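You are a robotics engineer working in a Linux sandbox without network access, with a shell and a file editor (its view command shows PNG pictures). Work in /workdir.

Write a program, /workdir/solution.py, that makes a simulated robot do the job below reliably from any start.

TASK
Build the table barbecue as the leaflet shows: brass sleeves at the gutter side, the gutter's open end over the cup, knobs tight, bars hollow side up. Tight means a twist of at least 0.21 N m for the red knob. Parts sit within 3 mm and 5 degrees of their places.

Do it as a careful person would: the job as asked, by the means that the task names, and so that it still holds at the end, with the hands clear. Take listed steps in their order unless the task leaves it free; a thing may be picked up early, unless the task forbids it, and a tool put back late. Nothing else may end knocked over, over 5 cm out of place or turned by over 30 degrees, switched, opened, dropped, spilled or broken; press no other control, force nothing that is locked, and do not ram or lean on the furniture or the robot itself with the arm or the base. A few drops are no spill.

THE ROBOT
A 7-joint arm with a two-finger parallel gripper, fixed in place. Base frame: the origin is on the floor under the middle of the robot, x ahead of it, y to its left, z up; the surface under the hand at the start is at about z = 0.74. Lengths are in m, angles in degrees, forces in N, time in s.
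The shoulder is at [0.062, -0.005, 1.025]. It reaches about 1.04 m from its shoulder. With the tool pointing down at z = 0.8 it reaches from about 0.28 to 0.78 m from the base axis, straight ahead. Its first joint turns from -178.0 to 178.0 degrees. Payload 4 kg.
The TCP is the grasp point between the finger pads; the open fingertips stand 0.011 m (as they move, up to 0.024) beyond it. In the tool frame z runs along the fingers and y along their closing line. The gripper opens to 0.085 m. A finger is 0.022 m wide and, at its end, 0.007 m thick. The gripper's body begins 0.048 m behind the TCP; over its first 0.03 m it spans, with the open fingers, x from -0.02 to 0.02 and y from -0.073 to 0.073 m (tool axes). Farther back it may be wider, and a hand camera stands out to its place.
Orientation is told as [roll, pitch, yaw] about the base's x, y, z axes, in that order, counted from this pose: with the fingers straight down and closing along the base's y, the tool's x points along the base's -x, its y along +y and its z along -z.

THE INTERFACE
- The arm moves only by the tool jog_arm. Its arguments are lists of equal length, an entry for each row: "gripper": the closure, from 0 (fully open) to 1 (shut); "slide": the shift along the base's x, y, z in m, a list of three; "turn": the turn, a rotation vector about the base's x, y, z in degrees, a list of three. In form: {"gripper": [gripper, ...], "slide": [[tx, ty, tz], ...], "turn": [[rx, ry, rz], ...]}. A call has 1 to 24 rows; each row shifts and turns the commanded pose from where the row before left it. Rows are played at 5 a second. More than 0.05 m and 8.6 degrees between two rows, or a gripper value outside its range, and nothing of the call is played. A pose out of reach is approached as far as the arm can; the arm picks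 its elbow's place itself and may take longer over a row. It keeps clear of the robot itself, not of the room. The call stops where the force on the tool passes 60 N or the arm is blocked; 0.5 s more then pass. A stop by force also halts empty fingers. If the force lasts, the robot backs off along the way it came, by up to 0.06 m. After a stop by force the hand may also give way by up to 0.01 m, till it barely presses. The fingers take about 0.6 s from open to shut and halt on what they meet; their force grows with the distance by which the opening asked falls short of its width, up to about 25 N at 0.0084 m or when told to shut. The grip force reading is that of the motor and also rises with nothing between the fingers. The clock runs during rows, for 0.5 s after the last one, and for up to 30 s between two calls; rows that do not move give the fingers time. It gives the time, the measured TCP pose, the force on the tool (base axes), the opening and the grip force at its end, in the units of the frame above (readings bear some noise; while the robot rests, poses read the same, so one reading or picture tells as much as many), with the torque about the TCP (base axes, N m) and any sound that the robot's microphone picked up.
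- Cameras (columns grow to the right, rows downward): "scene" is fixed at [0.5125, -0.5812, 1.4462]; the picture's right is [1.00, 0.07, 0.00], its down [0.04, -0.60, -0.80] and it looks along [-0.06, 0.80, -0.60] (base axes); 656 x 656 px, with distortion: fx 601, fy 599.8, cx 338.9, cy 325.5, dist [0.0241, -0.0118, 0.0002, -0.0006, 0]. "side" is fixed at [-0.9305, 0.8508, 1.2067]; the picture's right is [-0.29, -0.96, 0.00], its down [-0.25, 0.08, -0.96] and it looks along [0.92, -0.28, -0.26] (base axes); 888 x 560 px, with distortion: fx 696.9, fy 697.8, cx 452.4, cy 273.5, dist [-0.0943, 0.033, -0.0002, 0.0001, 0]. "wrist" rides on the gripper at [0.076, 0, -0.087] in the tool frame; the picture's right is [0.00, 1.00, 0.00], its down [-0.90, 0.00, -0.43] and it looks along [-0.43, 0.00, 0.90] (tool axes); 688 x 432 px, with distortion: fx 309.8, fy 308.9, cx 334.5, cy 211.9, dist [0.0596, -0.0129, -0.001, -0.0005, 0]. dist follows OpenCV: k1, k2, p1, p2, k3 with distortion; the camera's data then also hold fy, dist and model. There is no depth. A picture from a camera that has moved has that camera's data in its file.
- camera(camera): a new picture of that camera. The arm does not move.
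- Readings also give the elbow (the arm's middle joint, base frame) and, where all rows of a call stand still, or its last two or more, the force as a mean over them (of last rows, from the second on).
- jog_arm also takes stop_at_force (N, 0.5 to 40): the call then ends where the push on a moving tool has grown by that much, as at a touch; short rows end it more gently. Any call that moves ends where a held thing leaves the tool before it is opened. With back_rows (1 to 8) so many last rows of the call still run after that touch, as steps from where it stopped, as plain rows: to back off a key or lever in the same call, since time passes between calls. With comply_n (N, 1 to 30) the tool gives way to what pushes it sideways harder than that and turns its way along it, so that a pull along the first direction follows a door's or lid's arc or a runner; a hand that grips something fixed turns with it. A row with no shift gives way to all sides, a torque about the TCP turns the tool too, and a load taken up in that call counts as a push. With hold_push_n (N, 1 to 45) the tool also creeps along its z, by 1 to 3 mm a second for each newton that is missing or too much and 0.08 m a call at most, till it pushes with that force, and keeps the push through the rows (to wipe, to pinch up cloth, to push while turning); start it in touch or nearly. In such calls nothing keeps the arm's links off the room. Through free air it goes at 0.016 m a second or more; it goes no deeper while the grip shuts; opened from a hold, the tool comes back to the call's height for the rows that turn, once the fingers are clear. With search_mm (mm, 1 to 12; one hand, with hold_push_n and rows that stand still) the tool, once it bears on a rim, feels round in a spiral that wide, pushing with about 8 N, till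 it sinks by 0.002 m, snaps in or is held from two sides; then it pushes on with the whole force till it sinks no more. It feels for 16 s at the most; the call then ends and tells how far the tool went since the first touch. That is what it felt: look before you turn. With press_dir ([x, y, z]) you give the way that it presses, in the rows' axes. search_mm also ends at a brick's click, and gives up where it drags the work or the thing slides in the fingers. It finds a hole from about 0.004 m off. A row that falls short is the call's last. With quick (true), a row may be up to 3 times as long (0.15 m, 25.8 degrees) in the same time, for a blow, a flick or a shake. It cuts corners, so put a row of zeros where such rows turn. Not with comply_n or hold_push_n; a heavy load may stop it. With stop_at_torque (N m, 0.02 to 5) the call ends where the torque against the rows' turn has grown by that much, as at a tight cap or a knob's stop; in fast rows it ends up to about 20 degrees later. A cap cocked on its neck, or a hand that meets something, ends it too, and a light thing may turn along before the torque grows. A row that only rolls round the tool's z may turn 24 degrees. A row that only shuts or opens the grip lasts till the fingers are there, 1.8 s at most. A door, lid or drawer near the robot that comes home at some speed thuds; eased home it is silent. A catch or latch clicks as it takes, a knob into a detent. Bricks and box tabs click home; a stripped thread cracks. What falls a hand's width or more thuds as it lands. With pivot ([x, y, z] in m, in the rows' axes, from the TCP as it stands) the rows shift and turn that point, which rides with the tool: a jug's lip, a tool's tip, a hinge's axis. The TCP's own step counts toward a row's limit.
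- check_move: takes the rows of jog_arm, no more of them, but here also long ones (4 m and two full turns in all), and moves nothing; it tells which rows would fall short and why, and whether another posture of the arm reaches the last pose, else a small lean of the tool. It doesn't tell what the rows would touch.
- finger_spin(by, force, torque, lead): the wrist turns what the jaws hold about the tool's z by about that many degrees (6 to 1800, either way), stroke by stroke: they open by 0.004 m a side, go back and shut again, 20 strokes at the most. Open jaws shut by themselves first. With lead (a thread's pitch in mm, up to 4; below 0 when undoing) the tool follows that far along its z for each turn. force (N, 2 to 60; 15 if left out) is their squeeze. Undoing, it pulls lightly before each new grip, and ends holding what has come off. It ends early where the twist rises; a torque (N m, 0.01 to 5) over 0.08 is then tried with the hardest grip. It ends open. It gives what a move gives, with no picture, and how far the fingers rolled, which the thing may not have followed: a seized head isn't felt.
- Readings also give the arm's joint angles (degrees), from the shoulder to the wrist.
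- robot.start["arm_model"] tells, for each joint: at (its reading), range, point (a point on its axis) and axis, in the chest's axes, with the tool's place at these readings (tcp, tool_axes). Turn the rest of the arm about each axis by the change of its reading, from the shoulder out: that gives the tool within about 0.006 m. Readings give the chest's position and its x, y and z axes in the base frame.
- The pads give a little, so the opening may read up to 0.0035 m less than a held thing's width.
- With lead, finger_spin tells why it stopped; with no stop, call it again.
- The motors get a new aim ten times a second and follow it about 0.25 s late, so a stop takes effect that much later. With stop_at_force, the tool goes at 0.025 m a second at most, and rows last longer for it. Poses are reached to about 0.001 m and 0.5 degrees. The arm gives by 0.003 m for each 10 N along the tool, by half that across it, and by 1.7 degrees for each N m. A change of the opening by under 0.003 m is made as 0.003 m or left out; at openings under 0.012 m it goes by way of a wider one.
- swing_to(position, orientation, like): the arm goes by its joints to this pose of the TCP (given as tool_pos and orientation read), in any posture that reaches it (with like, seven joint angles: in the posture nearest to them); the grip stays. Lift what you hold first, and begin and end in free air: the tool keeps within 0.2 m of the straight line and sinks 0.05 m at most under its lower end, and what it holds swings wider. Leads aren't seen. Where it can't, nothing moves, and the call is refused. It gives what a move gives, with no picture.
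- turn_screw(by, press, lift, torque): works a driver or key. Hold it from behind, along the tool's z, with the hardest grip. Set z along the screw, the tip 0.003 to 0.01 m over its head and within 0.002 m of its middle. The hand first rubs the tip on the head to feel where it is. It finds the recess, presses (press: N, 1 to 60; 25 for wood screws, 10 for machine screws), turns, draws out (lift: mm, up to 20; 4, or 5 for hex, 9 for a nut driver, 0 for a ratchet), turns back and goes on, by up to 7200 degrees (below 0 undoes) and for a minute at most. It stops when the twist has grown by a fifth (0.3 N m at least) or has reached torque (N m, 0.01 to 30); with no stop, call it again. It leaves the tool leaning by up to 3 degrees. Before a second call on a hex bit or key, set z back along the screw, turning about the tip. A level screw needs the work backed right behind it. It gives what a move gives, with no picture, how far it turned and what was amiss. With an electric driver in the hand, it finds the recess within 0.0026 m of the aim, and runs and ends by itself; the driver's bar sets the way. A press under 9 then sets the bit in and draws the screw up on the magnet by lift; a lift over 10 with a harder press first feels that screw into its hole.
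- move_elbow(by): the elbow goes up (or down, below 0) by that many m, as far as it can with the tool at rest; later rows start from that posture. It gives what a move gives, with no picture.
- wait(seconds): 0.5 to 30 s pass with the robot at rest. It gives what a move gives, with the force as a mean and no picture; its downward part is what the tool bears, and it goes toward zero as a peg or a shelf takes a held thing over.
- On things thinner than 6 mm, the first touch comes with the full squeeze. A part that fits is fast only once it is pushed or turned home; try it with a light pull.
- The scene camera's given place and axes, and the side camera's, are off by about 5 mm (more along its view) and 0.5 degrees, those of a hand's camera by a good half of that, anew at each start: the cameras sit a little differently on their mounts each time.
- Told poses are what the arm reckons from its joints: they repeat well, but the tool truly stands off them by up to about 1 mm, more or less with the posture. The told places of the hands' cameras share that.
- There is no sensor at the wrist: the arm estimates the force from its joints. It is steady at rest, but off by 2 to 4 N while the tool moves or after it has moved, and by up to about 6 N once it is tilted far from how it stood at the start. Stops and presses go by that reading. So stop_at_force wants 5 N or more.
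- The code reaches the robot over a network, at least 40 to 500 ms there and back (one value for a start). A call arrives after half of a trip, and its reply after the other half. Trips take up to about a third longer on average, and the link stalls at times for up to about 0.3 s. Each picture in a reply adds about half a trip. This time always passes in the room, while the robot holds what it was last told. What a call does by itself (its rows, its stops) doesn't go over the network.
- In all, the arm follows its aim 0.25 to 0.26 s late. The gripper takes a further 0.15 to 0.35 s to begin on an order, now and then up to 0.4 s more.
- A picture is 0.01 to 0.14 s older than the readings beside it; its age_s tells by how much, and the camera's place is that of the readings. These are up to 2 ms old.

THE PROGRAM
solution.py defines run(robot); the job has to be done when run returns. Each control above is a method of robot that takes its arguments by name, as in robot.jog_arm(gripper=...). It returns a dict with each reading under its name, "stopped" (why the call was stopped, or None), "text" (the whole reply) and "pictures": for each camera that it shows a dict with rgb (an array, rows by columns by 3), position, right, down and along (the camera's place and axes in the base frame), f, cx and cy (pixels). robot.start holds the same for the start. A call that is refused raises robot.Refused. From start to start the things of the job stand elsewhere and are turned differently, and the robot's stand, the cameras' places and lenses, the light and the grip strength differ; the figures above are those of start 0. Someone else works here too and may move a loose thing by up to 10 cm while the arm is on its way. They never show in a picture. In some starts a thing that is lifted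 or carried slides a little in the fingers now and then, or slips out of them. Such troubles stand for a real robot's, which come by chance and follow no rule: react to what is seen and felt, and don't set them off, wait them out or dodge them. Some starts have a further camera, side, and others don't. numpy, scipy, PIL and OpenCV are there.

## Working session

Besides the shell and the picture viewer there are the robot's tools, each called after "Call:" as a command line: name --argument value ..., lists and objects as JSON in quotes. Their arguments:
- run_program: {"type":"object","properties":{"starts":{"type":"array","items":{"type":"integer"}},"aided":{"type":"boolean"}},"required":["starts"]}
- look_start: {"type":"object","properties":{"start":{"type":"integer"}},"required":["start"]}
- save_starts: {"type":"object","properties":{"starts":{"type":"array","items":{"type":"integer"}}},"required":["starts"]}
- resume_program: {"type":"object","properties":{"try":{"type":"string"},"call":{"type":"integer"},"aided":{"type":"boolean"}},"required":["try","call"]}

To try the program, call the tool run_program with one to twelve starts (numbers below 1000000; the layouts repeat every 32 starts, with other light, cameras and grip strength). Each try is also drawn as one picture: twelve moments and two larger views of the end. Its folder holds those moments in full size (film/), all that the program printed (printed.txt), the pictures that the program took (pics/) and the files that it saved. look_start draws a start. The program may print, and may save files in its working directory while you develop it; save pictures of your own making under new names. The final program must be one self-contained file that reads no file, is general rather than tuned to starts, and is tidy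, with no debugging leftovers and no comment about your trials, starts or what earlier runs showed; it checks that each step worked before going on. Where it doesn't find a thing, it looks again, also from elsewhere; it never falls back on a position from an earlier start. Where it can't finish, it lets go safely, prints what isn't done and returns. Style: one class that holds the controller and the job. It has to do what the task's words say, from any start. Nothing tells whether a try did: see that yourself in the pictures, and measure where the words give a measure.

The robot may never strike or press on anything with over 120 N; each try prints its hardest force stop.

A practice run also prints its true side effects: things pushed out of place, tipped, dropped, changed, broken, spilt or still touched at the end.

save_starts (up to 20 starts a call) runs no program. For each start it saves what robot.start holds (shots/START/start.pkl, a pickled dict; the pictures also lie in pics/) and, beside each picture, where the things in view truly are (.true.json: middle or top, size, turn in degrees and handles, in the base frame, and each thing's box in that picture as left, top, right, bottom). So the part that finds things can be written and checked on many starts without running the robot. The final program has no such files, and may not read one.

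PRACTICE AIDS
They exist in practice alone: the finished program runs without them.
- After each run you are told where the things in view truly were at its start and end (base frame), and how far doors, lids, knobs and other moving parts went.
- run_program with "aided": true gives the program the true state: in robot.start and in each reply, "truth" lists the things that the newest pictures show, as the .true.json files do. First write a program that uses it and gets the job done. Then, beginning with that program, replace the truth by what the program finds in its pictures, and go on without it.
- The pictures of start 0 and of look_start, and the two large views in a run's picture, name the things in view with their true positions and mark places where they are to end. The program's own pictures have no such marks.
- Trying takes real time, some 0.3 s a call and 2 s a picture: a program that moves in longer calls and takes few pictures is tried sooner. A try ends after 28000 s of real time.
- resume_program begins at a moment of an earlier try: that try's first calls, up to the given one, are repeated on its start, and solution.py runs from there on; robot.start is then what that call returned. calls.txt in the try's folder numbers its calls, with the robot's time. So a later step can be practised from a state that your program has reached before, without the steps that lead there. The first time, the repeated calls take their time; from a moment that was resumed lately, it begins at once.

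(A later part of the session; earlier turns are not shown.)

```bash
cd /workdir; cat src/60_plan.py src/70_handle.py
```

```text
    # ------------------------------------------------------------------ planning

    @staticmethod
    def grip_width(kind):
        return KINDS[kind].size[1] * MM

    def grip_pose(self, kind, pitch, cant=0.0):
        """The tool in a part's frame: the camera towards +x, the fingers pitched that way and canted about x."""
        width = self.grip_width(kind)
        height = max(KINDS[kind].tips * MM, (width / 2 + 0.0115) * abs(math.sin(cant)) + 1.5 * MM)
        height += 0.011 * math.sin(pitch)
        tips = self.pose([(self.shapes[kind].high[2] - height) / 2 * math.tan(pitch), 0, height],
                         turn=Rot.from_euler('x', cant).as_matrix())
        return tips @ self.hand_pose([0, 0, 0], math.pi, (0, -pitch, 0)) @ self.pose([0, 0, -self.tip_length(width)])

    def turnings(self, kind, T):
        """The poses at which a part looks as it does at T."""
        yaws = np.arange(0, 360, 15) if KINDS[kind].round else (0,) if kind == 'gutter' else (0, 180)
        return [T @ self.pose(yaw=yaw * DEG) for yaw in yaws]

    def strain(self, T, rise):
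        """How awkward a tool pose, and the one that lies rise (m) over it, are for the arm.

        It is inf out of reach, and where a grip has failed twice.
        """
        stretches = [self.stretch(T), self.stretch(self.shifted(T, rise * UP))]
        turn, failures = abs(self.wrist_turn(T)), sum(self.near(T, failed, 0.015, 12) for failed in self.failed_grips)
        if min(stretches) < STRETCH[0] or max(stretches) > STRETCH[1] or turn > WRIST_TURN or failures > 1:
            return math.inf
        inward = -T[:2, 2] @ (T[:2, 3] - self.shoulder[:2]) / np.linalg.norm(T[:2, 3] - self.shoulder[:2])
        if inward > 0.12 + max(0, 0.55 - max(stretches)) * 2.5:
            return math.inf
        return (max(0, max(stretches) - 0.69) / 0.03 + max(0, 0.32 - min(stretches)) / 0.06
                + 0.2 * (turn / WRIST_TURN) ** 2 + max(0, turn - 120 * DEG)
                + 0.6 * max(0, 1 - self.wrist_bend(T) / 0.35) + 0.7 * failures)

    def crowding(self, hand, T, things):
        """A cost for how near the hand at T comes to things; inf where it touches one, or the table."""
        if self.clearance(hand, T, []) < MM or self.clearance(hand, T, [self.leaflet], table=False) < 0.015:
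            return math.inf
        room = self.clearance(hand, T, things, table=False)
        return max(0, 1 - room / 0.008) ** 2 if room > 0 else math.inf

    def best_hold(self, poses, grip, rise, things, opening):
        """Of poses of a part, the one that the hand can best hold with a grip: (cost, pose)."""
        hand, best = self.hand_shape(opening), (math.inf, None)
        for cost, T in sorted(((self.strain(T @ grip, rise), T) for T in poses), key=lambda entry: entry[0]):
            if cost >= best[0]:
                break
            best = min(best, (cost + self.crowding(hand, T @ grip, things), T), key=lambda entry: entry[0])
        return best

    def stroke(self, foot, grip, things):
        """The best clockwise stroke of the hand about an upright knob: its cost, first yaw and length (rad)."""
        hand, step = self.hand_shape(KNOB_ROOM), 10 * DEG
        yaws = self.bearing(foot) + np.arange(13, -14, -1) * step
        tools = [self.pose(foot, yaw) @ grip for yaw in yaws]
        free = [self.strain(T, 0.015) < 1.0 and self.crowding(hand, T, things) < math.inf for T in tools]
        options = [((18 - n) / 9 + abs(k + n / 2 - 13) / 50, yaws[k], n * step)
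                   for n in range(5, 19) for k in range(len(yaws) - n) if all(free[k:k + n + 1])]
        return min(options, default=(math.inf, 0.0, 0.0))

    def place_pose(self, kind, place):
        """A place of the leaflet, in the base's frame."""
        turn = Rot.from_euler('yz', [-BAR_SLOPE, math.pi / 2]) if kind == 'bar' else Rot.identity()
        return self.pose(np.array(place) * MM, turn=turn.as_matrix())

    def rolled(self, kind, T, roll):
        """A pose, tipped about its front lower edge by roll (rad) so that its top comes towards the gutter's side."""
        turn = Rot.from_rotvec(roll * self.base.pose[:3, 0]).as_matrix() @ T[:3, :3]
        return self.pose(T[:3, 3] + self.grip_width(kind) / 2 * math.sin(roll) * UP, turn=turn)

    def best_release(self, step, grip, things):
        """The best pose in which to bring a part to a step's place with a grip: (cost, pose, roll)."""
        place = self.base.pose @ step.local
        if step.kind == 'knob' and step.listed:
            cost, yaw, _ = self.stroke(place[:3, 3] + THREAD_LENGTH * UP, grip, things)
            return cost, self.pose(place[:3, 3], yaw), 0.0
        best = (math.inf, None, 0.0)
        for roll in np.arange(MOST_ROLL.get(step.kind, 0) * step.listed + 1) * DEG:
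            if roll / (3 * DEG) < best[0]:
                poses = [self.rolled(step.kind, T, roll) for T in self.turnings(step.kind, place)]
                cost, goal = self.best_hold(poses, grip, step.entry + 0.008, things, self.grip_width(step.kind) + 0.006)
                best = min(best, (cost + roll / (3 * DEG), goal, roll), key=lambda entry: entry[0])
        return best

    def takes(self, part, any_grip=False):
        """The ways to take an upright part, the best first.

        With any_grip, which does for putting it down elsewhere, a long part may be gripped at a cant, off its middle
        or by its top.
        """
        kind, things, width, takes = part.kind, self.things(but=part), self.grip_width(part.kind), []
        lifted = self.shifted(part.pose, 0.027 * UP)
        if self.rests_on_table(part) and self.clearance(self.shapes[kind], lifted, things) < -0.002:
            return []
        styles = [(0, 0, 0)]
        if any_grip and not KINDS[kind].round:
            styles = [(cant, 0, 0) for cant in (8, -8, 15, -15, 22, -22, 28, -28)]
            styles += itertools.product((0,), SHIFTS[:3 if kind == 'brick' else 5], (0, 6))
        for (cant, shift, higher), way in itertools.product(styles, (0, math.pi) if kind == 'gutter' else (0,)):
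            for pitch in range(0, 21 if higher else 46, 5):
                grip = self.pose(np.array([shift, 0, higher]) * MM, way) @ self.grip_pose(kind, pitch * DEG, cant * DEG)
                cost, source = self.best_hold(self.turnings(kind, part.pose), grip, 0.03, things, width + 0.008)
                if cost < math.inf:
                    cost += abs(pitch - KINDS[kind].pitch) / 40 + abs(cant) / 8 + abs(shift) / 35 + higher / 5
                    takes.append(Obj(cost=cost + (self.wrist_bend(source @ grip) < 0.15), part=part, grip=grip,
                                     pitch=(pitch, cant, shift, higher),  # dev
                                     width=width, deep=cant != 0, way_round=np.linalg.inv(part.pose) @ source))
        return sorted(takes, key=lambda take: take.cost)

    def plan(self, takes, step):
        """The best way to bring a part to a step's place with one of some takes, or None."""
        best = Obj(cost=math.inf)
        for take in takes:
            if take.cost < best.cost:
                placing, goal, roll = self.best_release(step, take.grip, self.things(but=take.part))
                if take.cost + placing < best.cost:
                    best = Obj(**vars(take), step=step, roll=roll, goal=np.linalg.inv(self.base.pose) @ goal)
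                    best.cost += placing
        return best if best.cost < math.inf else None

    def free_spots(self, part):
        """Steps that would put a part on a free piece of the table within easy reach, the nearest first."""
        kind, things = part.kind, self.things(but=part)
        frame = np.linalg.inv(self.base.pose) @ self.table.pose
        spots = [frame @ self.pose([x, y, 0], yaw * DEG)
                 for x in np.arange(-0.5, 0.51, 0.025) for y in np.arange(-0.3, 0.11, 0.025)
                 for yaw in ((0,) if KINDS[kind].round else range(0, 360 if kind == 'gutter' else 180, 30))]

        def effort(local):
            at = (self.base.pose @ local)[:3, 3]
            return 3 * abs(np.linalg.norm((at - self.shoulder)[:2]) - 0.52) + np.linalg.norm(at - part.pose[:3, 3])

        for local in sorted(spots, key=effort):
            T = self.base.pose @ local
            if (self.on_table(self.apply(T, self.shapes[kind].skin), 0.025).all()
                    and self.clearance(self.shapes[kind], T, things, table=False) > 0.019):
                yield Obj(kind=kind, local=local, entry=0.002, listed=False)

    @staticmethod
    def ready(part, T, planner):
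        """Whether a planner would find a plan if a part lay at pose T."""
        lying, part.pose = part.pose, T
        plan = planner()
        part.pose = lying
        return plan is not None

    def plan_halfway(self, part, step):
        """A plan that puts a part down where it can be gripped better for a step, or None."""
        takes = self.takes(part, any_grip=True)[:20]
        for spot in itertools.islice(self.free_spots(part), 30 * bool(takes)):
            plan = self.plan(takes, spot)
            if plan and self.ready(part, self.base.pose @ spot.local, lambda: self.plan(self.takes(part), step)):
                return plan
        return None

    def righting_grip(self, kind, tilts, side, lean, endwise):
        """The tool in a round part's frame, with the fingertips just clear of the table at two tilts, and its width.

        At the last tilt the hand is pitched by lean (degrees); side (1 or -1) tells which way round it is.
        A part on its side can also be taken endwise.
        """
        shape, rests = self.shapes[kind], [self.resting(kind, tilt) for tilt in tilts]
        if endwise:
            width, middle = (shape.high - shape.low)[2], self.apply(rests[0], (shape.high + shape.low) / 2)
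            tips = np.linalg.inv(rests[0]) @ self.hand_pose(middle, -side * math.pi / 2, (side * lean * DEG, 0, 0))
        else:
            width, pitch = self.grip_width(kind), (tilts[-1] + side * lean) * DEG
            tips = self.hand_pose(WAISTS[kind] * MM * UP, math.pi * (side > 0), (0, -pitch, 0))
        for rest in rests * 4:
            corner = rest @ tips
            tips = self.shifted(tips, (0.003 + 0.011 * abs(corner[2, 0]) - corner[2, 3]) * rest[2, :3])
        return tips @ self.pose([0, 0, -self.tip_length(width)]), width

    def plan_righting(self, part, relay=True):
        """A plan that turns a toppled round part up by 90 degrees at most, or lays it ready for that; or None."""
        kind, things, lying = part.kind, self.things(but=part), part.pose
        tilt = self.tilt_of(kind, lying)
        turn = min(tilt, 90)
        sources = self.turnings(kind, lying) if tilt == 180 else [lying]
        if 'sleeve' in kind:
            sources.append(self.end_for_end(kind, lying))
        ways = [(tilt - turn, side, lean, False) for side in (1, -1) for lean in range(-35, 56, 10)
                if -35 <= lean - side * turn <= 55]
        ways += [(tilt, side, lean, endwise) for side in (1, -1) for lean in (0, 20, 40, 55)
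                 for endwise in {False, tilt == 90} if relay]
        plans = []
        for new, side, lean, endwise in ways:
            grip, width = self.righting_grip(kind, (tilt, new), side, lean, endwise)
            cost, source = self.best_hold(sources, grip, 0.03, things, width + 0.008)
            cost += max(abs(lean), abs(lean - side * (tilt - new))) / 200 + 0.2 * endwise
            if cost < (math.inf if relay else 0.75):
                plans.append(Obj(cost=cost + 0.9 * (new == tilt), part=part, grip=grip, width=width, deep=False, roll=0.0,
                                 pitch=lean,  # dev
                                 tilt=new, way_round=np.linalg.inv(lying) @ source))
        for plan in sorted(plans, key=lambda plan: plan.cost):
            for _, plan.step in zip(range(25), self.free_spots(part)):
                at = (self.base.pose @ plan.step.local)[:3, 3]
                yaws = self.bearing(at) + np.array([-105, -90, 90, 105] if plan.tilt % 180 else range(0, 360, 15)) * DEG
                goals = [self.pose(at, yaw) @ self.resting(kind, plan.tilt) for yaw in yaws]
                cost, goal = self.best_hold(goals, plan.grip, 0.03, things, plan.width + 0.006)
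                if cost < 0.8 and (plan.tilt != tilt
                                   or self.ready(part, goal, lambda: self.plan_righting(part, relay=False))):
                    plan.goal = plan.step.local = np.linalg.inv(self.base.pose) @ goal
                    return plan
        return None

    def plan_rolling(self, part):
        """A plan that sets a toppled long part on its edge, so far towards upright that it falls that way; or None."""
        kind, things, tilt = part.kind, self.things(but=part), self.tilt_of(part.kind, part.pose)
        if (kind, tilt) not in SIDE_GRIPS:
            return None
        rest, (width, height, roll) = self.resting(kind, tilt), np.multiply(SIDE_GRIPS[kind, tilt], (MM, MM, DEG))
        on_edge, sources = self.nudge([0, 0, 0, -roll, 0, 0]) @ rest, [part.pose, part.pose @ self.pose(yaw=math.pi)]
        spots = [spot for spot in itertools.islice(self.free_spots(part), 60)
                 if self.stretch(self.hand_pose((self.base.pose @ spot.local)[:3, 3], 0)) < STRETCH[1]]
        for shift, pitch, way in itertools.product(SHIFTS, np.arange(0, 46, 15) * DEG, (0, math.pi)):
            z = max(height + 0.008 * math.sin(pitch), 0.0012 + 0.011 * math.sin(pitch))
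            tips = self.hand_pose([shift * MM, 0, z], math.pi, (0, -pitch, 0))
            grip = np.linalg.inv(rest) @ self.pose(yaw=way) @ tips @ self.pose([0, 0, -self.tip_length(width)])
            cost, source = self.best_hold(sources, grip, 0.03, things, width + 0.008)
            if cost == math.inf:
                continue
            lowest = min(self.apply(on_edge @ grip, self.hand_shape(width + 0.006).skin)[:, 2].min(),
                         self.apply(on_edge, self.shapes[kind].skin)[:, 2].min() + 0.002)
            goals = [(T @ self.shifted(on_edge, (0.0012 - lowest) * UP), spot)
                     for spot in spots for T in self.turnings(kind, self.base.pose @ spot.local)]
            for goal, spot in sorted(goals, key=lambda entry: abs(self.stretch(entry[0] @ grip) - 0.55)):
                if (self.best_hold([goal], grip, 0.03, things, width + 0.006)[0] < 0.8
                        and self.crowding(self.hand_shape(width + 0.024), self.drawn_out(goal @ grip), things) < 0.5):
                    spot.local = np.linalg.inv(self.base.pose) @ goal
                    return Obj(part=part, step=spot, grip=grip, width=width, deep=height < 0.002, roll=0.0,
                               pitch=round(pitch / DEG), cost=0.0,  # dev
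                               way_round=np.linalg.inv(part.pose) @ source, goal=spot.local)
        return None

    def drawn_out(self, T):
        """Where the canted hand ends that has let a part go on its edge at tool pose T."""
        return self.shifted(T, 0.012 * abs(T[2, 1]) * UP - 0.025 * T[:3, 2] * (1, 1, 0))
< truncated lines 241-269 >
...0.01:
                end = self.shifted(part.pose, way * frame[:3, 1])
                if (self.clearance(shape, end, things, table=False) < room
                        or not self.on_table(self.apply(end, shape.skin)).all() or not self.on_table(end[:3, 3], 0.04)):
                    break
                if round(way / 0.01) % 4 == 1 and way > 0.02:
                    marks = *np.linspace(-0.006, way, 2 + round(way / 0.02)), way - 0.004
                    line = [(0, back + y, 0.006 if KINDS[kind].round else 0.009) for y in marks]
                    plans += filter(None, [self.plan_push(part, frame, line, end)])
        plans.sort(key=lambda plan: plan.cost + 5 * np.linalg.norm((plan.end - part.pose)[:3, 3]))
        return first(plan for plan in plans[:12] if self.ready(part, plan.end, lambda: self.plan_for([part], step)))

    def plan_for(self, parts, step):
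        """The plan that brings one of some parts nearer to a step. Fallen parts come first; one grip beats two."""
        def cost(plan):
            return plan.cost + 3 * np.linalg.norm((self.base.pose @ step.local - plan.part.pose)[:3, 3])

        righting = self.plan_righting if KINDS[step.kind].round else self.plan_rolling
        plan = first(righting(part) for part in parts if self.tilt_of(part.kind, part.pose))
        upright = [part for part in parts if not self.tilt_of(part.kind, part.pose)]
        for group in ([part for part in upright if not self.rests_on_table(part)], upright):
            plans = (self.plan(self.takes(part), step) for part in group)
            plan = plan or min(filter(None, plans), key=cost, default=None)
            plan = plan or first(self.plan_halfway(part, step) for part in group)
        return plan

    def choose(self, step):
        """The next plan for a step, or None."""
        loose = [part for part in self.parts if part.kind == step.kind and part.place is None]
        return (self.plan_for(loose, step)
                or first(self.plan_shove(part, step) for part in loose if self.rests_on_table(part)))

    # ------------------------------------------------------------------ taking and placing

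    def recheck(self, part, view, slack, slide=0.0):
        """Fits a part anew where it was last seen. True if it is still there."""
        others = self.things(but=part)
        standing = KINDS[part.kind].round and not self.tilt_of(part.kind, part.pose) and not self.held
        fit = self.fit_lying(part.kind, part.pose, [view], others, slack, (8, 5, 3, 2, 1.5), slide)
        ends = self.ends_match(part.kind, fit.pose, [view], others) if slide and not KINDS[part.kind].round else 0.0
        self.log('  recheck', fit.share, fit.seen, self.show(fit.pose, part.pose), ends)  # dev
        if fit.share < (0.48 if standing else 0.36) or fit.seen < 40 or ends < -4:
            return False
        part.pose = fit.pose
        return True

    def holding(self):
        return self.held is not None and abs(self.width - self.held.width) < 0.005

    def take(self, plan):
        """Grips a part as planned and lifts it. True if it is in the hand."""
        part, width = plan.part, plan.width

        def tool_for(rise):
            return self.shifted(part.pose @ plan.way_round @ plan.grip, rise * UP)

        self.closure = 0.0
        if not (self.travel(self.within_reach(tool_for(0.11))) and self.recheck(part, self.look(), 0.004, 0.012)):
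            return False
        self.closure = 1 - (width + 0.008) / FULL_OPENING
        rise = (self.apply(part.pose, self.shapes[part.kind].skin)[:, 2].max() + 0.007
                - self.apply(tool_for(0), self.hand_shape(width).skin)[:, 2].min())
        if self.move(tool_for(rise), pace=0.025) or not self.recheck(part, self.look(), 0.002):
            return False
        self.settle(tool_for(rise), 0.6 * MM)
        gap = self.lower(tool_for(0), 0.003 * plan.deep)
        self.log('  down', gap / MM, self.show(self.tool, tool_for(0)), self.state['force'])  # dev
        if gap > 0.003:
            return False
        self.set_opening(width - 0.012)
        self.log('  shut', self.width / MM, self.state['gripper_force'], self.state['force'])  # dev
        part.pose = part.pose @ plan.way_round
        grip = np.linalg.inv(plan.grip)
        self.held = Obj(part=part, grip=grip, width=width, pushed=False, lost_at=None)
        if not self.holding():
            return False
        if KINDS[part.kind].round:
            self.recheck(part, self.look(), 0.002)
        grip[::2, 3] = (np.linalg.inv(self.tool) @ part.pose)[::2, 3]
        if self.rests_on_table(part):
            stop = self.rise(0.02, pace=0.01)
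        else:
            stop = self.rise(0.04, pace=0.012, stop_at_force=14)
        self.log('  lifted', stop, self.width / MM, self.state['force'], self.state['ft_torque'])  # dev
        return not stop and self.holding()

    def push(self, plan):
        """Pushes a part as planned. Returns the pose at which it should now be."""
        part, self.closure = plan.part, 0.0
        over = self.within_reach(self.shifted(part.pose @ plan.tools[0], 0.09 * UP))
        if not (self.travel(over) and self.recheck(part, self.look(), 0.004)):
            return part.pose
        tools = part.pose @ plan.tools
        near = self.shifted(tools[0], 0.03 * UP)
        pushed = not self.move(near, pace=0.025) and self.settle(near, 0.6 * MM) and self.lower(tools[0], 0.0) < 0.003
        if pushed:
            offset = (self.aim - self.tool)[:3, 3] * (1, 1, 0) + (self.aim - tools[0])[2, 3] * UP
            self.move(*[self.shifted(T, offset) for T in tools[1:]], pace=0.004, stop_at_force=12)
            self.log('NOTE pushed', self.state['stopped'], self.show(self.tool, tools[-1]), self.state['force'])  # dev
        self.rise(0.06, pace=0.015)
        return plan.end if pushed else part.pose

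    def lower(self, goal, past):
        """Goes straight down till the tool is past (m) under a goal, or bears. Returns its height over the goal."""
        for _ in range(4):
            height = self.tool[2, 3]
            if height - goal[2, 3] < 0.5 * MM - past:
                break
            stop = self.move(self.shifted(self.aim, (goal[2, 3] - past - height) * UP), pace=0.003, stop_at_force=8)
            if not stop or self.tool[2, 3] > height - 0.7 * MM or self.tool[2, 3] < goal[2, 3] + MM:
                break
        return self.tool[2, 3] - goal[2, 3]

    def see_held(self, view):
        """Checks how the part sits in the hand, and follows a slide. False if it is gone."""
        if not self.holding():
            return False
        kind, T = self.held.part.kind, view.tool @ self.held.grip
        sunk = 0.001 * np.array([0.1, 0.5, 4, 5, 5, 0] if KINDS[kind].round else [2, 0.4, 2, 5, 40, 4])
        reaches = (10, 6, 4, 3, 2)
        fit = max((self.fit_part(kind, self.shifted(T, -drop * UP), [view], sunk, (), reaches, 0.008)
                   for drop in (0, 0.004, 0.008)), key=lambda fit: fit.share)
        if KINDS[kind].round and self.held.pushed:
            pushed = self.fit_part(kind, fit.pose, [view], [0.002, 0.001, 0.002, 0.05, 0.1, 0], (), reaches)
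            fit = pushed if pushed.share > fit.share + 0.12 else fit
        before, after = (self.project(view, self.apply(P, fit.local)) for P in (T, fit.pose))
        moved = np.linalg.norm(after - before, axis=1).mean() if fit.seen else 0.0
        self.log('  held', fit.share, fit.seen, self.show(fit.pose, T), 'px', moved, '' if KINDS[kind].round else self.ends_match(kind, fit.pose, [view]))  # dev
        if fit.share > 0.35 and (self.held.pushed or (fit.pose - T)[2, 3] < 0.0025):
            seen = fit.pose if moved > 2.5 else self.shifted(T, min((fit.pose - T)[2, 3], 0.0) * UP)
            self.held.grip = np.linalg.inv(view.tool) @ seen
        return True

    def see_base(self, views, known):
        """The base's pose as it shows from here; None if it is not near its known one."""
        others = [part for part in self.parts if not (self.held and part is self.held.part)]
        if self.held:
            others.append(Obj(kind=self.held.part.kind, pose=views[-1].tool @ self.held.grip))
        free = [0.001, 0.001, 0.0005, 0.0005, 0.0005, 0.001]
        fit = self.fit(self.shapes['base'], known, views, free, others, (6, 4, 3, 2))
        self.log('  base', fit.share, fit.seen, self.show(fit.pose))  # dev
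        return fit.pose if fit.share > 0.28 or fit.seen < 100 else None

    def tool_at(self, plan, base, rise):
        """The tool pose that has the held part rise (m) over its planned goal."""
        return self.shifted(base @ plan.goal, rise * UP) @ np.linalg.inv(self.held.grip)

    def bring(self, plan):
        """Carries the held part to just over its place. Returns the base's pose as seen there, or None."""
        step, base = plan.step, self.base.pose
        over = self.within_reach(self.tool_at(plan, base, step.entry + 0.02))
        arrived = self.travel(over)
        if arrived and step.kind == 'knob' and step.listed and self.state['joint angles'][5] < 0:
            self.straighten()
            arrived = self.travel(over)
        if not arrived:
            return None
        for rise, tolerance in ((0.008, 1.0), (0.004, 0.3 * MM)):
            view = self.look()
            if not self.see_held(view):
                return None
            base = self.see_base([view], self.grounded(base)) if step.listed else base
            if base is None:
                self.log('NOTE bring no base')  # dev
                return None
            if not self.settle(self.tool_at(plan, base, step.entry + rise), tolerance, stop_at_force=15):
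                self.log('NOTE bring', self.state['stopped'])  # dev
                return None
        self.log('  over', self.show(self.tool @ self.held.grip, base @ plan.goal), self.state['force'])  # dev
        return self.grounded(base)

    def bear(self, **options):
        """Lets the held part sink till it bears; with search_mm it feels round for its post."""
        self.play([self.aim] * 3, hold_push_n=8, press_dir=[0, 0, -1], **options)
        self.log('  felt' if options else '  borne', self.state['force'], self.state['stopped'], [t for t in self.state['text'].split('\n') if 'went' in t])  # dev
        self.aim = self.tool.copy()

    def set_in(self, plan, base):
        """Sets the held part down from over its place. True if it went in."""
        step, rest, past = plan.step, 0.0, 0.0025
        if step.kind == 'knob' and step.listed:
            rest, past = THREAD_LENGTH - 0.0008, 0.0017
        elif step.kind == 'rail' and plan.roll > 5 * DEG:
            # A tipped rail would bind farther down the posts; let go here, it rights itself and slides down.
            tip = plan.roll
            rest, past = step.entry - ((9.3 * math.cos(tip) - 7.6) / math.sin(tip) + 9 * math.sin(tip)) * MM, 0.0

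        def gap():
            self.log('  set', (self.tool - self.tool_at(plan, base, rest))[2, 3] / MM, self.show(self.tool @ self.held.grip, base @ plan.goal), self.state['force'], self.state['stopped'])  # dev
            return (self.tool - self.tool_at(plan, base, rest))[2, 3]

        self.lower(self.tool_at(plan, base, rest), past)
        self.held.pushed = gap() > 0.0018 and step.listed
        if not (self.held.pushed and self.see_held(self.look())):
            return self.holding()
        self.bear()
        if step.kind in ON_POSTS and gap() > max(0.0018, step.entry - rest - 0.006):
            self.bear(search_mm=3.5)
        if gap() > 0.006:
            self.lower(self.tool_at(plan, base, rest), past)
            if gap() > 0.0028:
                self.bear()
        return self.holding() and gap() < 0.0028

    def put(self, plan):
        """Brings the held part to its place and sets it in. True if it went in."""
        for _ in range(3):
            base = self.bring(plan)
            if base is None:
                return False
            if self.set_in(plan, base):
                return True
            if not self.holding():
                return False
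            self.move(self.tool_at(plan, base, plan.step.entry + 0.012), pace=0.01)
        return False

    def put_aside(self):
        """Puts the held part down on a free piece of the table. True if it stands there."""
        part, grip = self.held.part, np.linalg.inv(self.held.grip)
        for _, spot in zip(range(60), self.free_spots(part)):
            cost, goal, _ = self.best_release(spot, grip, self.things(but=part))
            if cost < math.inf:
                part.pose = goal
                return self.put(Obj(step=spot, roll=0.0, goal=np.linalg.inv(self.base.pose) @ goal))
        return False

    def let_go(self, spare=0.006):
        """Opens a little, and draws the hand up and away."""
        if self.held:
            self.set_opening(min(max(self.width, self.held.width) + spare, FULL_OPENING))
        self.held = None
        self.rise(0.035, pace=0.015)
        self.closure = 0.0
        self.rise(0.065)

    def let_fall(self):
        """Lets go of a part that stands on its edge, drawing the lower finger out level from under it."""
        end = self.drawn_out(self.aim)
        for spare in np.arange(1, 7) * 0.004:
            self.set_opening(self.held.width + spare)
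            self.rise(0.002 * abs(end[2, 1]))
        self.held = None
        self.move(end, pace=0.005)
        self.let_go()
        self.straighten()

    def misfit(self, part, local, views):
        """How far a part is from a pose of the base's frame, as a share of what is allowed; inf if it does not show."""
        base, others = self.see_base(views, self.base.pose), self.things(but=part)
        if base is None:
            return math.inf
        want = base @ local
        fit = self.fit_part(part.kind, want, views, [0.002, 0.002, 0.001, 0.02, 0.01, 0.01], others, slide=0.01)
        self.log('  placed', fit.share, fit.seen, self.show(fit.pose, want), '' if KINDS[part.kind].round else self.ends_match(part.kind, fit.pose, views, others))  # dev
        if fit.share < 0.42 or fit.seen < 30:
            return math.inf
        part.pose = fit.pose
        if part.kind == 'gutter' and self.angle_between(self.gutter_way(fit.pose, views, others), fit.pose) > 90:
            part.pose = fit.pose @ self.pose(yaw=math.pi)
        return max(np.linalg.norm((part.pose - want)[:3, 3]) / (3 * MM), self.angle_between(part.pose, want) / 5)

    def inspect(self, part, local):
        """Like misfit; where one picture leaves doubt, it looks from three sides."""
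        part.pose = self.base.pose @ local
        misfit = self.misfit(part, local, [self.look()])
        if misfit > 0.6:
            part.pose = self.base.pose @ local
            views = self.views_of(part.pose[:3, 3])
            self.follow_base(views)
            misfit = self.misfit(part, local, views)
        return misfit
```

```bash
cd /workdir; sed -n 238,272p src/60_plan.py; cat src/80_knobs.py src/90_job.py
```

```text
    def drawn_out(self, T):
        """Where the canted hand ends that has let a part go on its edge at tool pose T."""
        return self.shifted(T, 0.012 * abs(T[2, 1]) * UP - 0.025 * T[:3, 2] * (1, 1, 0))

    def plan_push(self, part, frame, line, end):
        """A plan that leads one pad of the open hand along a line (m, in a level frame), pushing towards y; or None.

        The hand is canted, so that the other finger stays high. The part is to come to rest at the pose end.
        """
        hand, things, plans = self.hand_shape(FULL_OPENING), self.things(but=part), []
        for cant, side, pitch in itertools.product((25, 40), (1, -1), (0, 20, -20, 40, -40)):
            tip = (self.pose(turn=Rot.from_euler('x', cant * DEG).as_matrix())
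                   @ self.hand_pose([0, 0, 0], math.pi * (side < 0), (0, pitch * DEG, 0))
                   @ self.pose([0, side * FULL_OPENING / 2, -self.tip_length(FULL_OPENING)]))
            lowest = 0.002 - self.apply(tip, hand.skin)[:, 2].min()
            tools = [frame @ self.pose([x, y, max(z, lowest)]) @ tip for x, y, z in line]
            cost = max(self.strain(T, 0.03) for T in tools) + (cant + abs(pitch)) / 50
            cost += 200 * max(lowest - line[0][2], 0)
            if cost < math.inf and self.clearance(hand, tools[0], [part], table=False) > MM:
                cost += max(self.crowding(hand, T, things) for T in tools)
                plans.append(Obj(cost=cost, part=part, grip=None, tools=np.linalg.inv(part.pose) @ tools, end=end))
        return min((plan for plan in plans if plan.cost < 4), key=lambda plan: plan.cost, default=None)

    def plan_shove(self, part, step):
        """A plan that shoves a hemmed-in part along the table to where the hand can deal with it, or None."""
        kind, shape, things = part.kind, self.shapes[part.kind], self.things(but=part)
        any_way = KINDS[kind].round and self.tilt_of(kind, part.pose) % 180 == 0
        room, plans = min(self.clearance(shape, part.pose, things, table=False), 0.002) - 0.002, []
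        for yaw in range(90, 450, 30 if any_way else 180):
            frame = self.footing(kind, part.pose) @ self.pose(yaw=yaw * DEG)
            back = self.apply(np.linalg.inv(frame) @ part.pose, shape.skin)[:, 1].min()
            for way in np.arange(1, 18) * 0.01:
                end = self.shifted(part.pose, way * frame[:3, 1])
                if (self.clearance(shape, end, things, table=False) < room
                        or not self.on_table(self.apply(end, shape.skin)).all() or not self.on_table(end[:3, 3], 0.04)):
    # ------------------------------------------------------------------ knobs

    def turn_about(self, foot, angle, sink=0.0):
        """Turns the hand clockwise about the upright through a point, sinking by sink (m); the grip moves first.

        Returns how far (rad) it came.
        """
        n, start = max(1, math.ceil(abs(angle) / (8.4 * DEG))), self.tool
        about = self.pose(foot + (self.aim - self.tool)[:3, 3])
        local = np.linalg.inv(about) @ self.aim
        stop = self.play([about @ self.pose(-t * sink * UP, -t * angle) @ local for t in np.arange(n + 1) / n])
        return angle + wrap(self.yaw_of(start @ np.linalg.inv(self.tool)) - angle) if stop else angle

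    def start_thread(self, plan):
        """Gives the held knob its first stroke. Returns how far (rad) it has yet to go."""
        seat = (self.base.pose @ plan.goal)[:3, 3]
        _, _, length = self.stroke(seat + THREAD_LENGTH * UP, plan.grip, self.things(but=plan.part))
        length = self.turn_about((self.tool @ self.held.grip)[:3, 3], length, THREAD_LEAD * length + 0.5 * MM)
        self.log('  first stroke', length / DEG, self.show(self.tool @ self.held.grip, self.base.pose @ plan.step.local), self.state['force'], self.state['stopped'])  # dev
        return THREAD_LENGTH / THREAD_LEAD - length

    def see_knob(self, part, seat):
        """Fits a knob on its post, with its height over the seat; None if it does not show."""
        view, free, others = self.look(), [0.001, 0.001, 0.002, 0.005, 0.005], self.things(but=part)
        fit = max((self.fit_part('knob', self.pose(seat + z * UP), [view], free, others) for z in (0, 0.004, 0.008)),
                  key=lambda fit: fit.share)
        fit.height = fit.pose[2, 3] - seat[2]
        self.log('  knob', fit.share, self.show(fit.pose, self.pose(seat)), 'ridge %.1f' % (fit.ridge % RIDGE / DEG))  # dev
        return fit if fit.share > 0.33 else None

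    def try_knob(self, seat, squeeze, ridges):
        """Turns the fingers over some of a knob's ridges, then on in steps. Returns the twist and the grip force."""
        self.closure = 1 - squeeze / FULL_OPENING
        self.turn_about(seat, ridges * RIDGE)
        twists, forces = [], []
        for _ in range(7):
            self.turn_about(seat, RIDGE / 5)
            twists.append(self.state['ft_torque'][2])
            forces.append(self.state['gripper_force'])
        self.set_opening(KNOB_ROOM)
        self.log('    twist', '%.2f' % (max(twists) - self.state['ft_torque'][2]), self.state['ft_torque'][2], np.round(twists, 2), squeeze / MM, np.round(forces), np.round(self.state['joint angles']))  # dev
        return max(twists) - self.state['ft_torque'][2], np.mean(forces)

    def tighten(self, part, step, left):
        """Screws a started knob home by about left (rad). True if it stays still under a twist over the one asked.

        The squeeze is kept moderate, so that the fingers ride over the ridges before the thread takes harm.
        """
        things, seat = self.things(but=part), (self.base.pose @ step.local)[:3, 3]
        seat[:2] = (seat[:2] + part.pose[:2, 3]) / 2
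        grips = [self.grip_pose('knob', pitch * DEG) for pitch in range(0, 46, 5)]
        (cost, start, room), grip = min(((self.stroke(seat, grip, things), grip) for grip in grips),
                                        key=lambda entry: entry[0][0])

        def foot():
            return seat + max(left, 0) * THREAD_LEAD * UP

        self.straighten()
        self.closure = 1 - KNOB_ROOM / FULL_OPENING
        if cost == math.inf or not self.travel(self.within_reach(self.pose(foot() + 0.025 * UP, start) @ grip)):
            return False
        squeeze, force, ridge, twists = 0.0215, KNOB_GRIP, None, []
        for _ in range(2 * int(left / room) + 24):
            self.settle(self.pose(foot(), start) @ grip, 0.8 * MM)
            if left > 0:
                angle = min(room, left + RIDGE)
                self.closure = 1 - squeeze / FULL_OPENING
                left -= self.turn_about(foot(), angle, THREAD_LEAD * min(angle, left))
                self.log('    stroke %.0f w %.1f' % (angle / DEG, self.width / MM), self.show(self.tool @ np.linalg.inv(grip), self.pose(foot())), self.state['force'], self.state['ft_torque'], '%.0f' % (left / DEG), self.state['stopped'])  # dev
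                force += 0.3 * (self.state['gripper_force'] - force)
            else:
                seen = self.see_knob(part, seat)
                if seen is None or seen.height > 0.007:
                    return False
                if seen.height > 0.003:
                    left, ridge = (seen.height - MM) / THREAD_LEAD, None
                    continue
                if ridge is None or abs(wrap((seen.ridge - ridge) * 12)) > 12 * 4 * DEG:
                    twists = []
                elif len(twists) > 1 and np.mean(twists) > 1.25 * TIGHT or len(twists) > 4:
                    return np.mean(twists) > TIGHT
                ridge, lost = seen.ridge, (start - seen.ridge) % RIDGE
                self.turn_about(seat, lost)
                wanted = KNOB_GRIP + 2.5 * max(len(twists) - 1, 0)
                squeeze = max(squeeze + 0.18 * MM * (force - wanted), 0.016)
                twist, force = self.try_knob(seat, squeeze, 2 if room - lost > 3.4 * RIDGE else 1)
                twists.append(twist)
            self.closure = 1 - KNOB_ROOM / FULL_OPENING
            self.turn_about(foot(), wrap(self.yaw_of(self.tool @ np.linalg.inv(grip)) - start + room / 2) - room / 2)
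        return False

    # ------------------------------------------------------------------ the job

    def install(self, step):
        """Does one step of the leaflet. True if its part is in place."""
        self.failed_grips = []
        for tries in range(12):
            plan = self.choose(step)
            if plan is None:
                self.log('NO PLAN', step.kind)  # dev
                if tries > 2:
                    break
                self.look_again()
                continue
            part = plan.part
            self.straighten()
            if plan.grip is None:
                self.log('NOTE push', step.kind, plan.cost, self.show(part.pose), self.show(plan.end))  # dev
                self.search(part, self.push(plan), step)
                self.tell(part.kind)  # dev
                continue
            self.log('STEP', step.kind, self.show(plan.goal, np.eye(4)), 'pitch', plan.pitch, 'roll', round(plan.roll / DEG), 'cost', plan.cost, 'from', self.show(part.pose))  # dev
            gripping = part.pose @ plan.way_round @ plan.grip
            taken = self.take(plan)
            if not taken:
                self.failed_grips.append(gripping)
            if taken and self.put(plan):
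                if self.finish(plan, 0.85 if tries < 3 else 1.0):
                    return True
                continue
            self.log('FAILED', self.width / MM, self.state['stopped'], 'held at', self.held and self.show(self.tool @ self.held.grip))  # dev
            aside = taken and self.holding() and self.put_aside()
            last = part.pose
            if self.held:
                last = (self.tool if self.held.lost_at is None else self.held.lost_at) @ self.held.grip
            self.let_go()
            self.tell(part.kind)  # dev
            place = self.base.pose @ step.local
            if aside:
                self.follow_base(self.views_of(place[:3, 3]))
            elif self.search(part, last, step) and self.near(part.pose, place, 0.004, 181) and step.kind != 'knob':
                if self.inspect(part, step.local) < 0.85:
                    part.pose, part.place = self.base.pose @ step.local, step
                    return True
        return False

    def finish(self, plan, allowed):
        """Lets go of a part that went in, tightens a knob, and checks the outcome. True if the step is done."""
        part, step = plan.part, plan.step
        if not step.listed:
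            part.pose = self.base.pose @ step.local
            if self.rests_on_table(part):
                self.let_go()
            else:
                self.let_fall()
                self.search(part, self.grounded(part.pose), step)
            return False
        screwed = step.kind == 'knob'
        left = self.start_thread(plan) if screwed else 0.0
        self.let_go(0.006 + 0.04 * math.sin(plan.roll))
        misfit = self.inspect(part, self.shifted(step.local, left * THREAD_LEAD * UP))
        if screwed and misfit < 1.5:
            step.slack = not self.tighten(part, step, left)
            self.log('  tight', not step.slack)  # dev
            self.let_go()
            misfit = self.inspect(part, step.local)
        if misfit < allowed:
            part.pose, part.place = self.base.pose @ step.local, step
        elif misfit > 2:
            self.search(part, part.pose, step)
        if misfit >= allowed: self.log('NOTE misfit', misfit); self.tell(part.kind)  # dev
        return misfit < allowed

    def final_check(self):
        """Looks the barbecue over, and counts a part as loose again that has left its place."""
        views = self.views_of(self.base.pose[:3, 3] + 0.06 * UP)
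        self.follow_base(views)
        for part in [part for part in self.parts if part.place and part.kind in ('cup', 'gutter', 'bar')]:
            step = part.place
            if self.misfit(part, step.local, views) > 1:
                self.look_at((self.base.pose @ step.local)[:3, 3], 0.2)
                if self.inspect(part, step.local) > 1.2:
                    part.place = None
                    self.search(part, part.pose, step)
                    continue
            part.pose = self.base.pose @ step.local

    def open_steps(self):
        return [step for step in self.steps if not any(part.place is step for part in self.parts)]

    def build(self):
        """Does the leaflet's steps in their order, as far as it gets."""
        if not self.survey():
            return
        for _ in range(2):
            for step in self.open_steps():
                done = self.install(step)
                self.after(step, done)  # dev
                if not done:
                    return
            self.final_check()
            if not self.open_steps():
                return

    def withdraw(self):
        """Puts down what it holds, and takes the hand clear."""
        if self.holding():
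            self.put_aside()
        if self.held:
            self.let_go()
        self.closure = 0.0
        self.rise(max(TABLE + 0.28 - self.tool[2, 3], 0.0))

    def run(self):
        for stage in (self.build, self.withdraw):
            try:
                stage()
            except (self.robot.Refused, ValueError) as error:
                print('The work was broken off:', error)
        if self.base is None:
            print('Not done: the base of the barbecue was not found.')
        for step in self.open_steps() if self.base else []:
            print('Not done: step %d, the %s is not in its place.' % (step.number, step.kind))
        for step in self.steps:
            if step.slack:
                print('Not done: step %d, the knob could not be proved tight.' % step.number)
```

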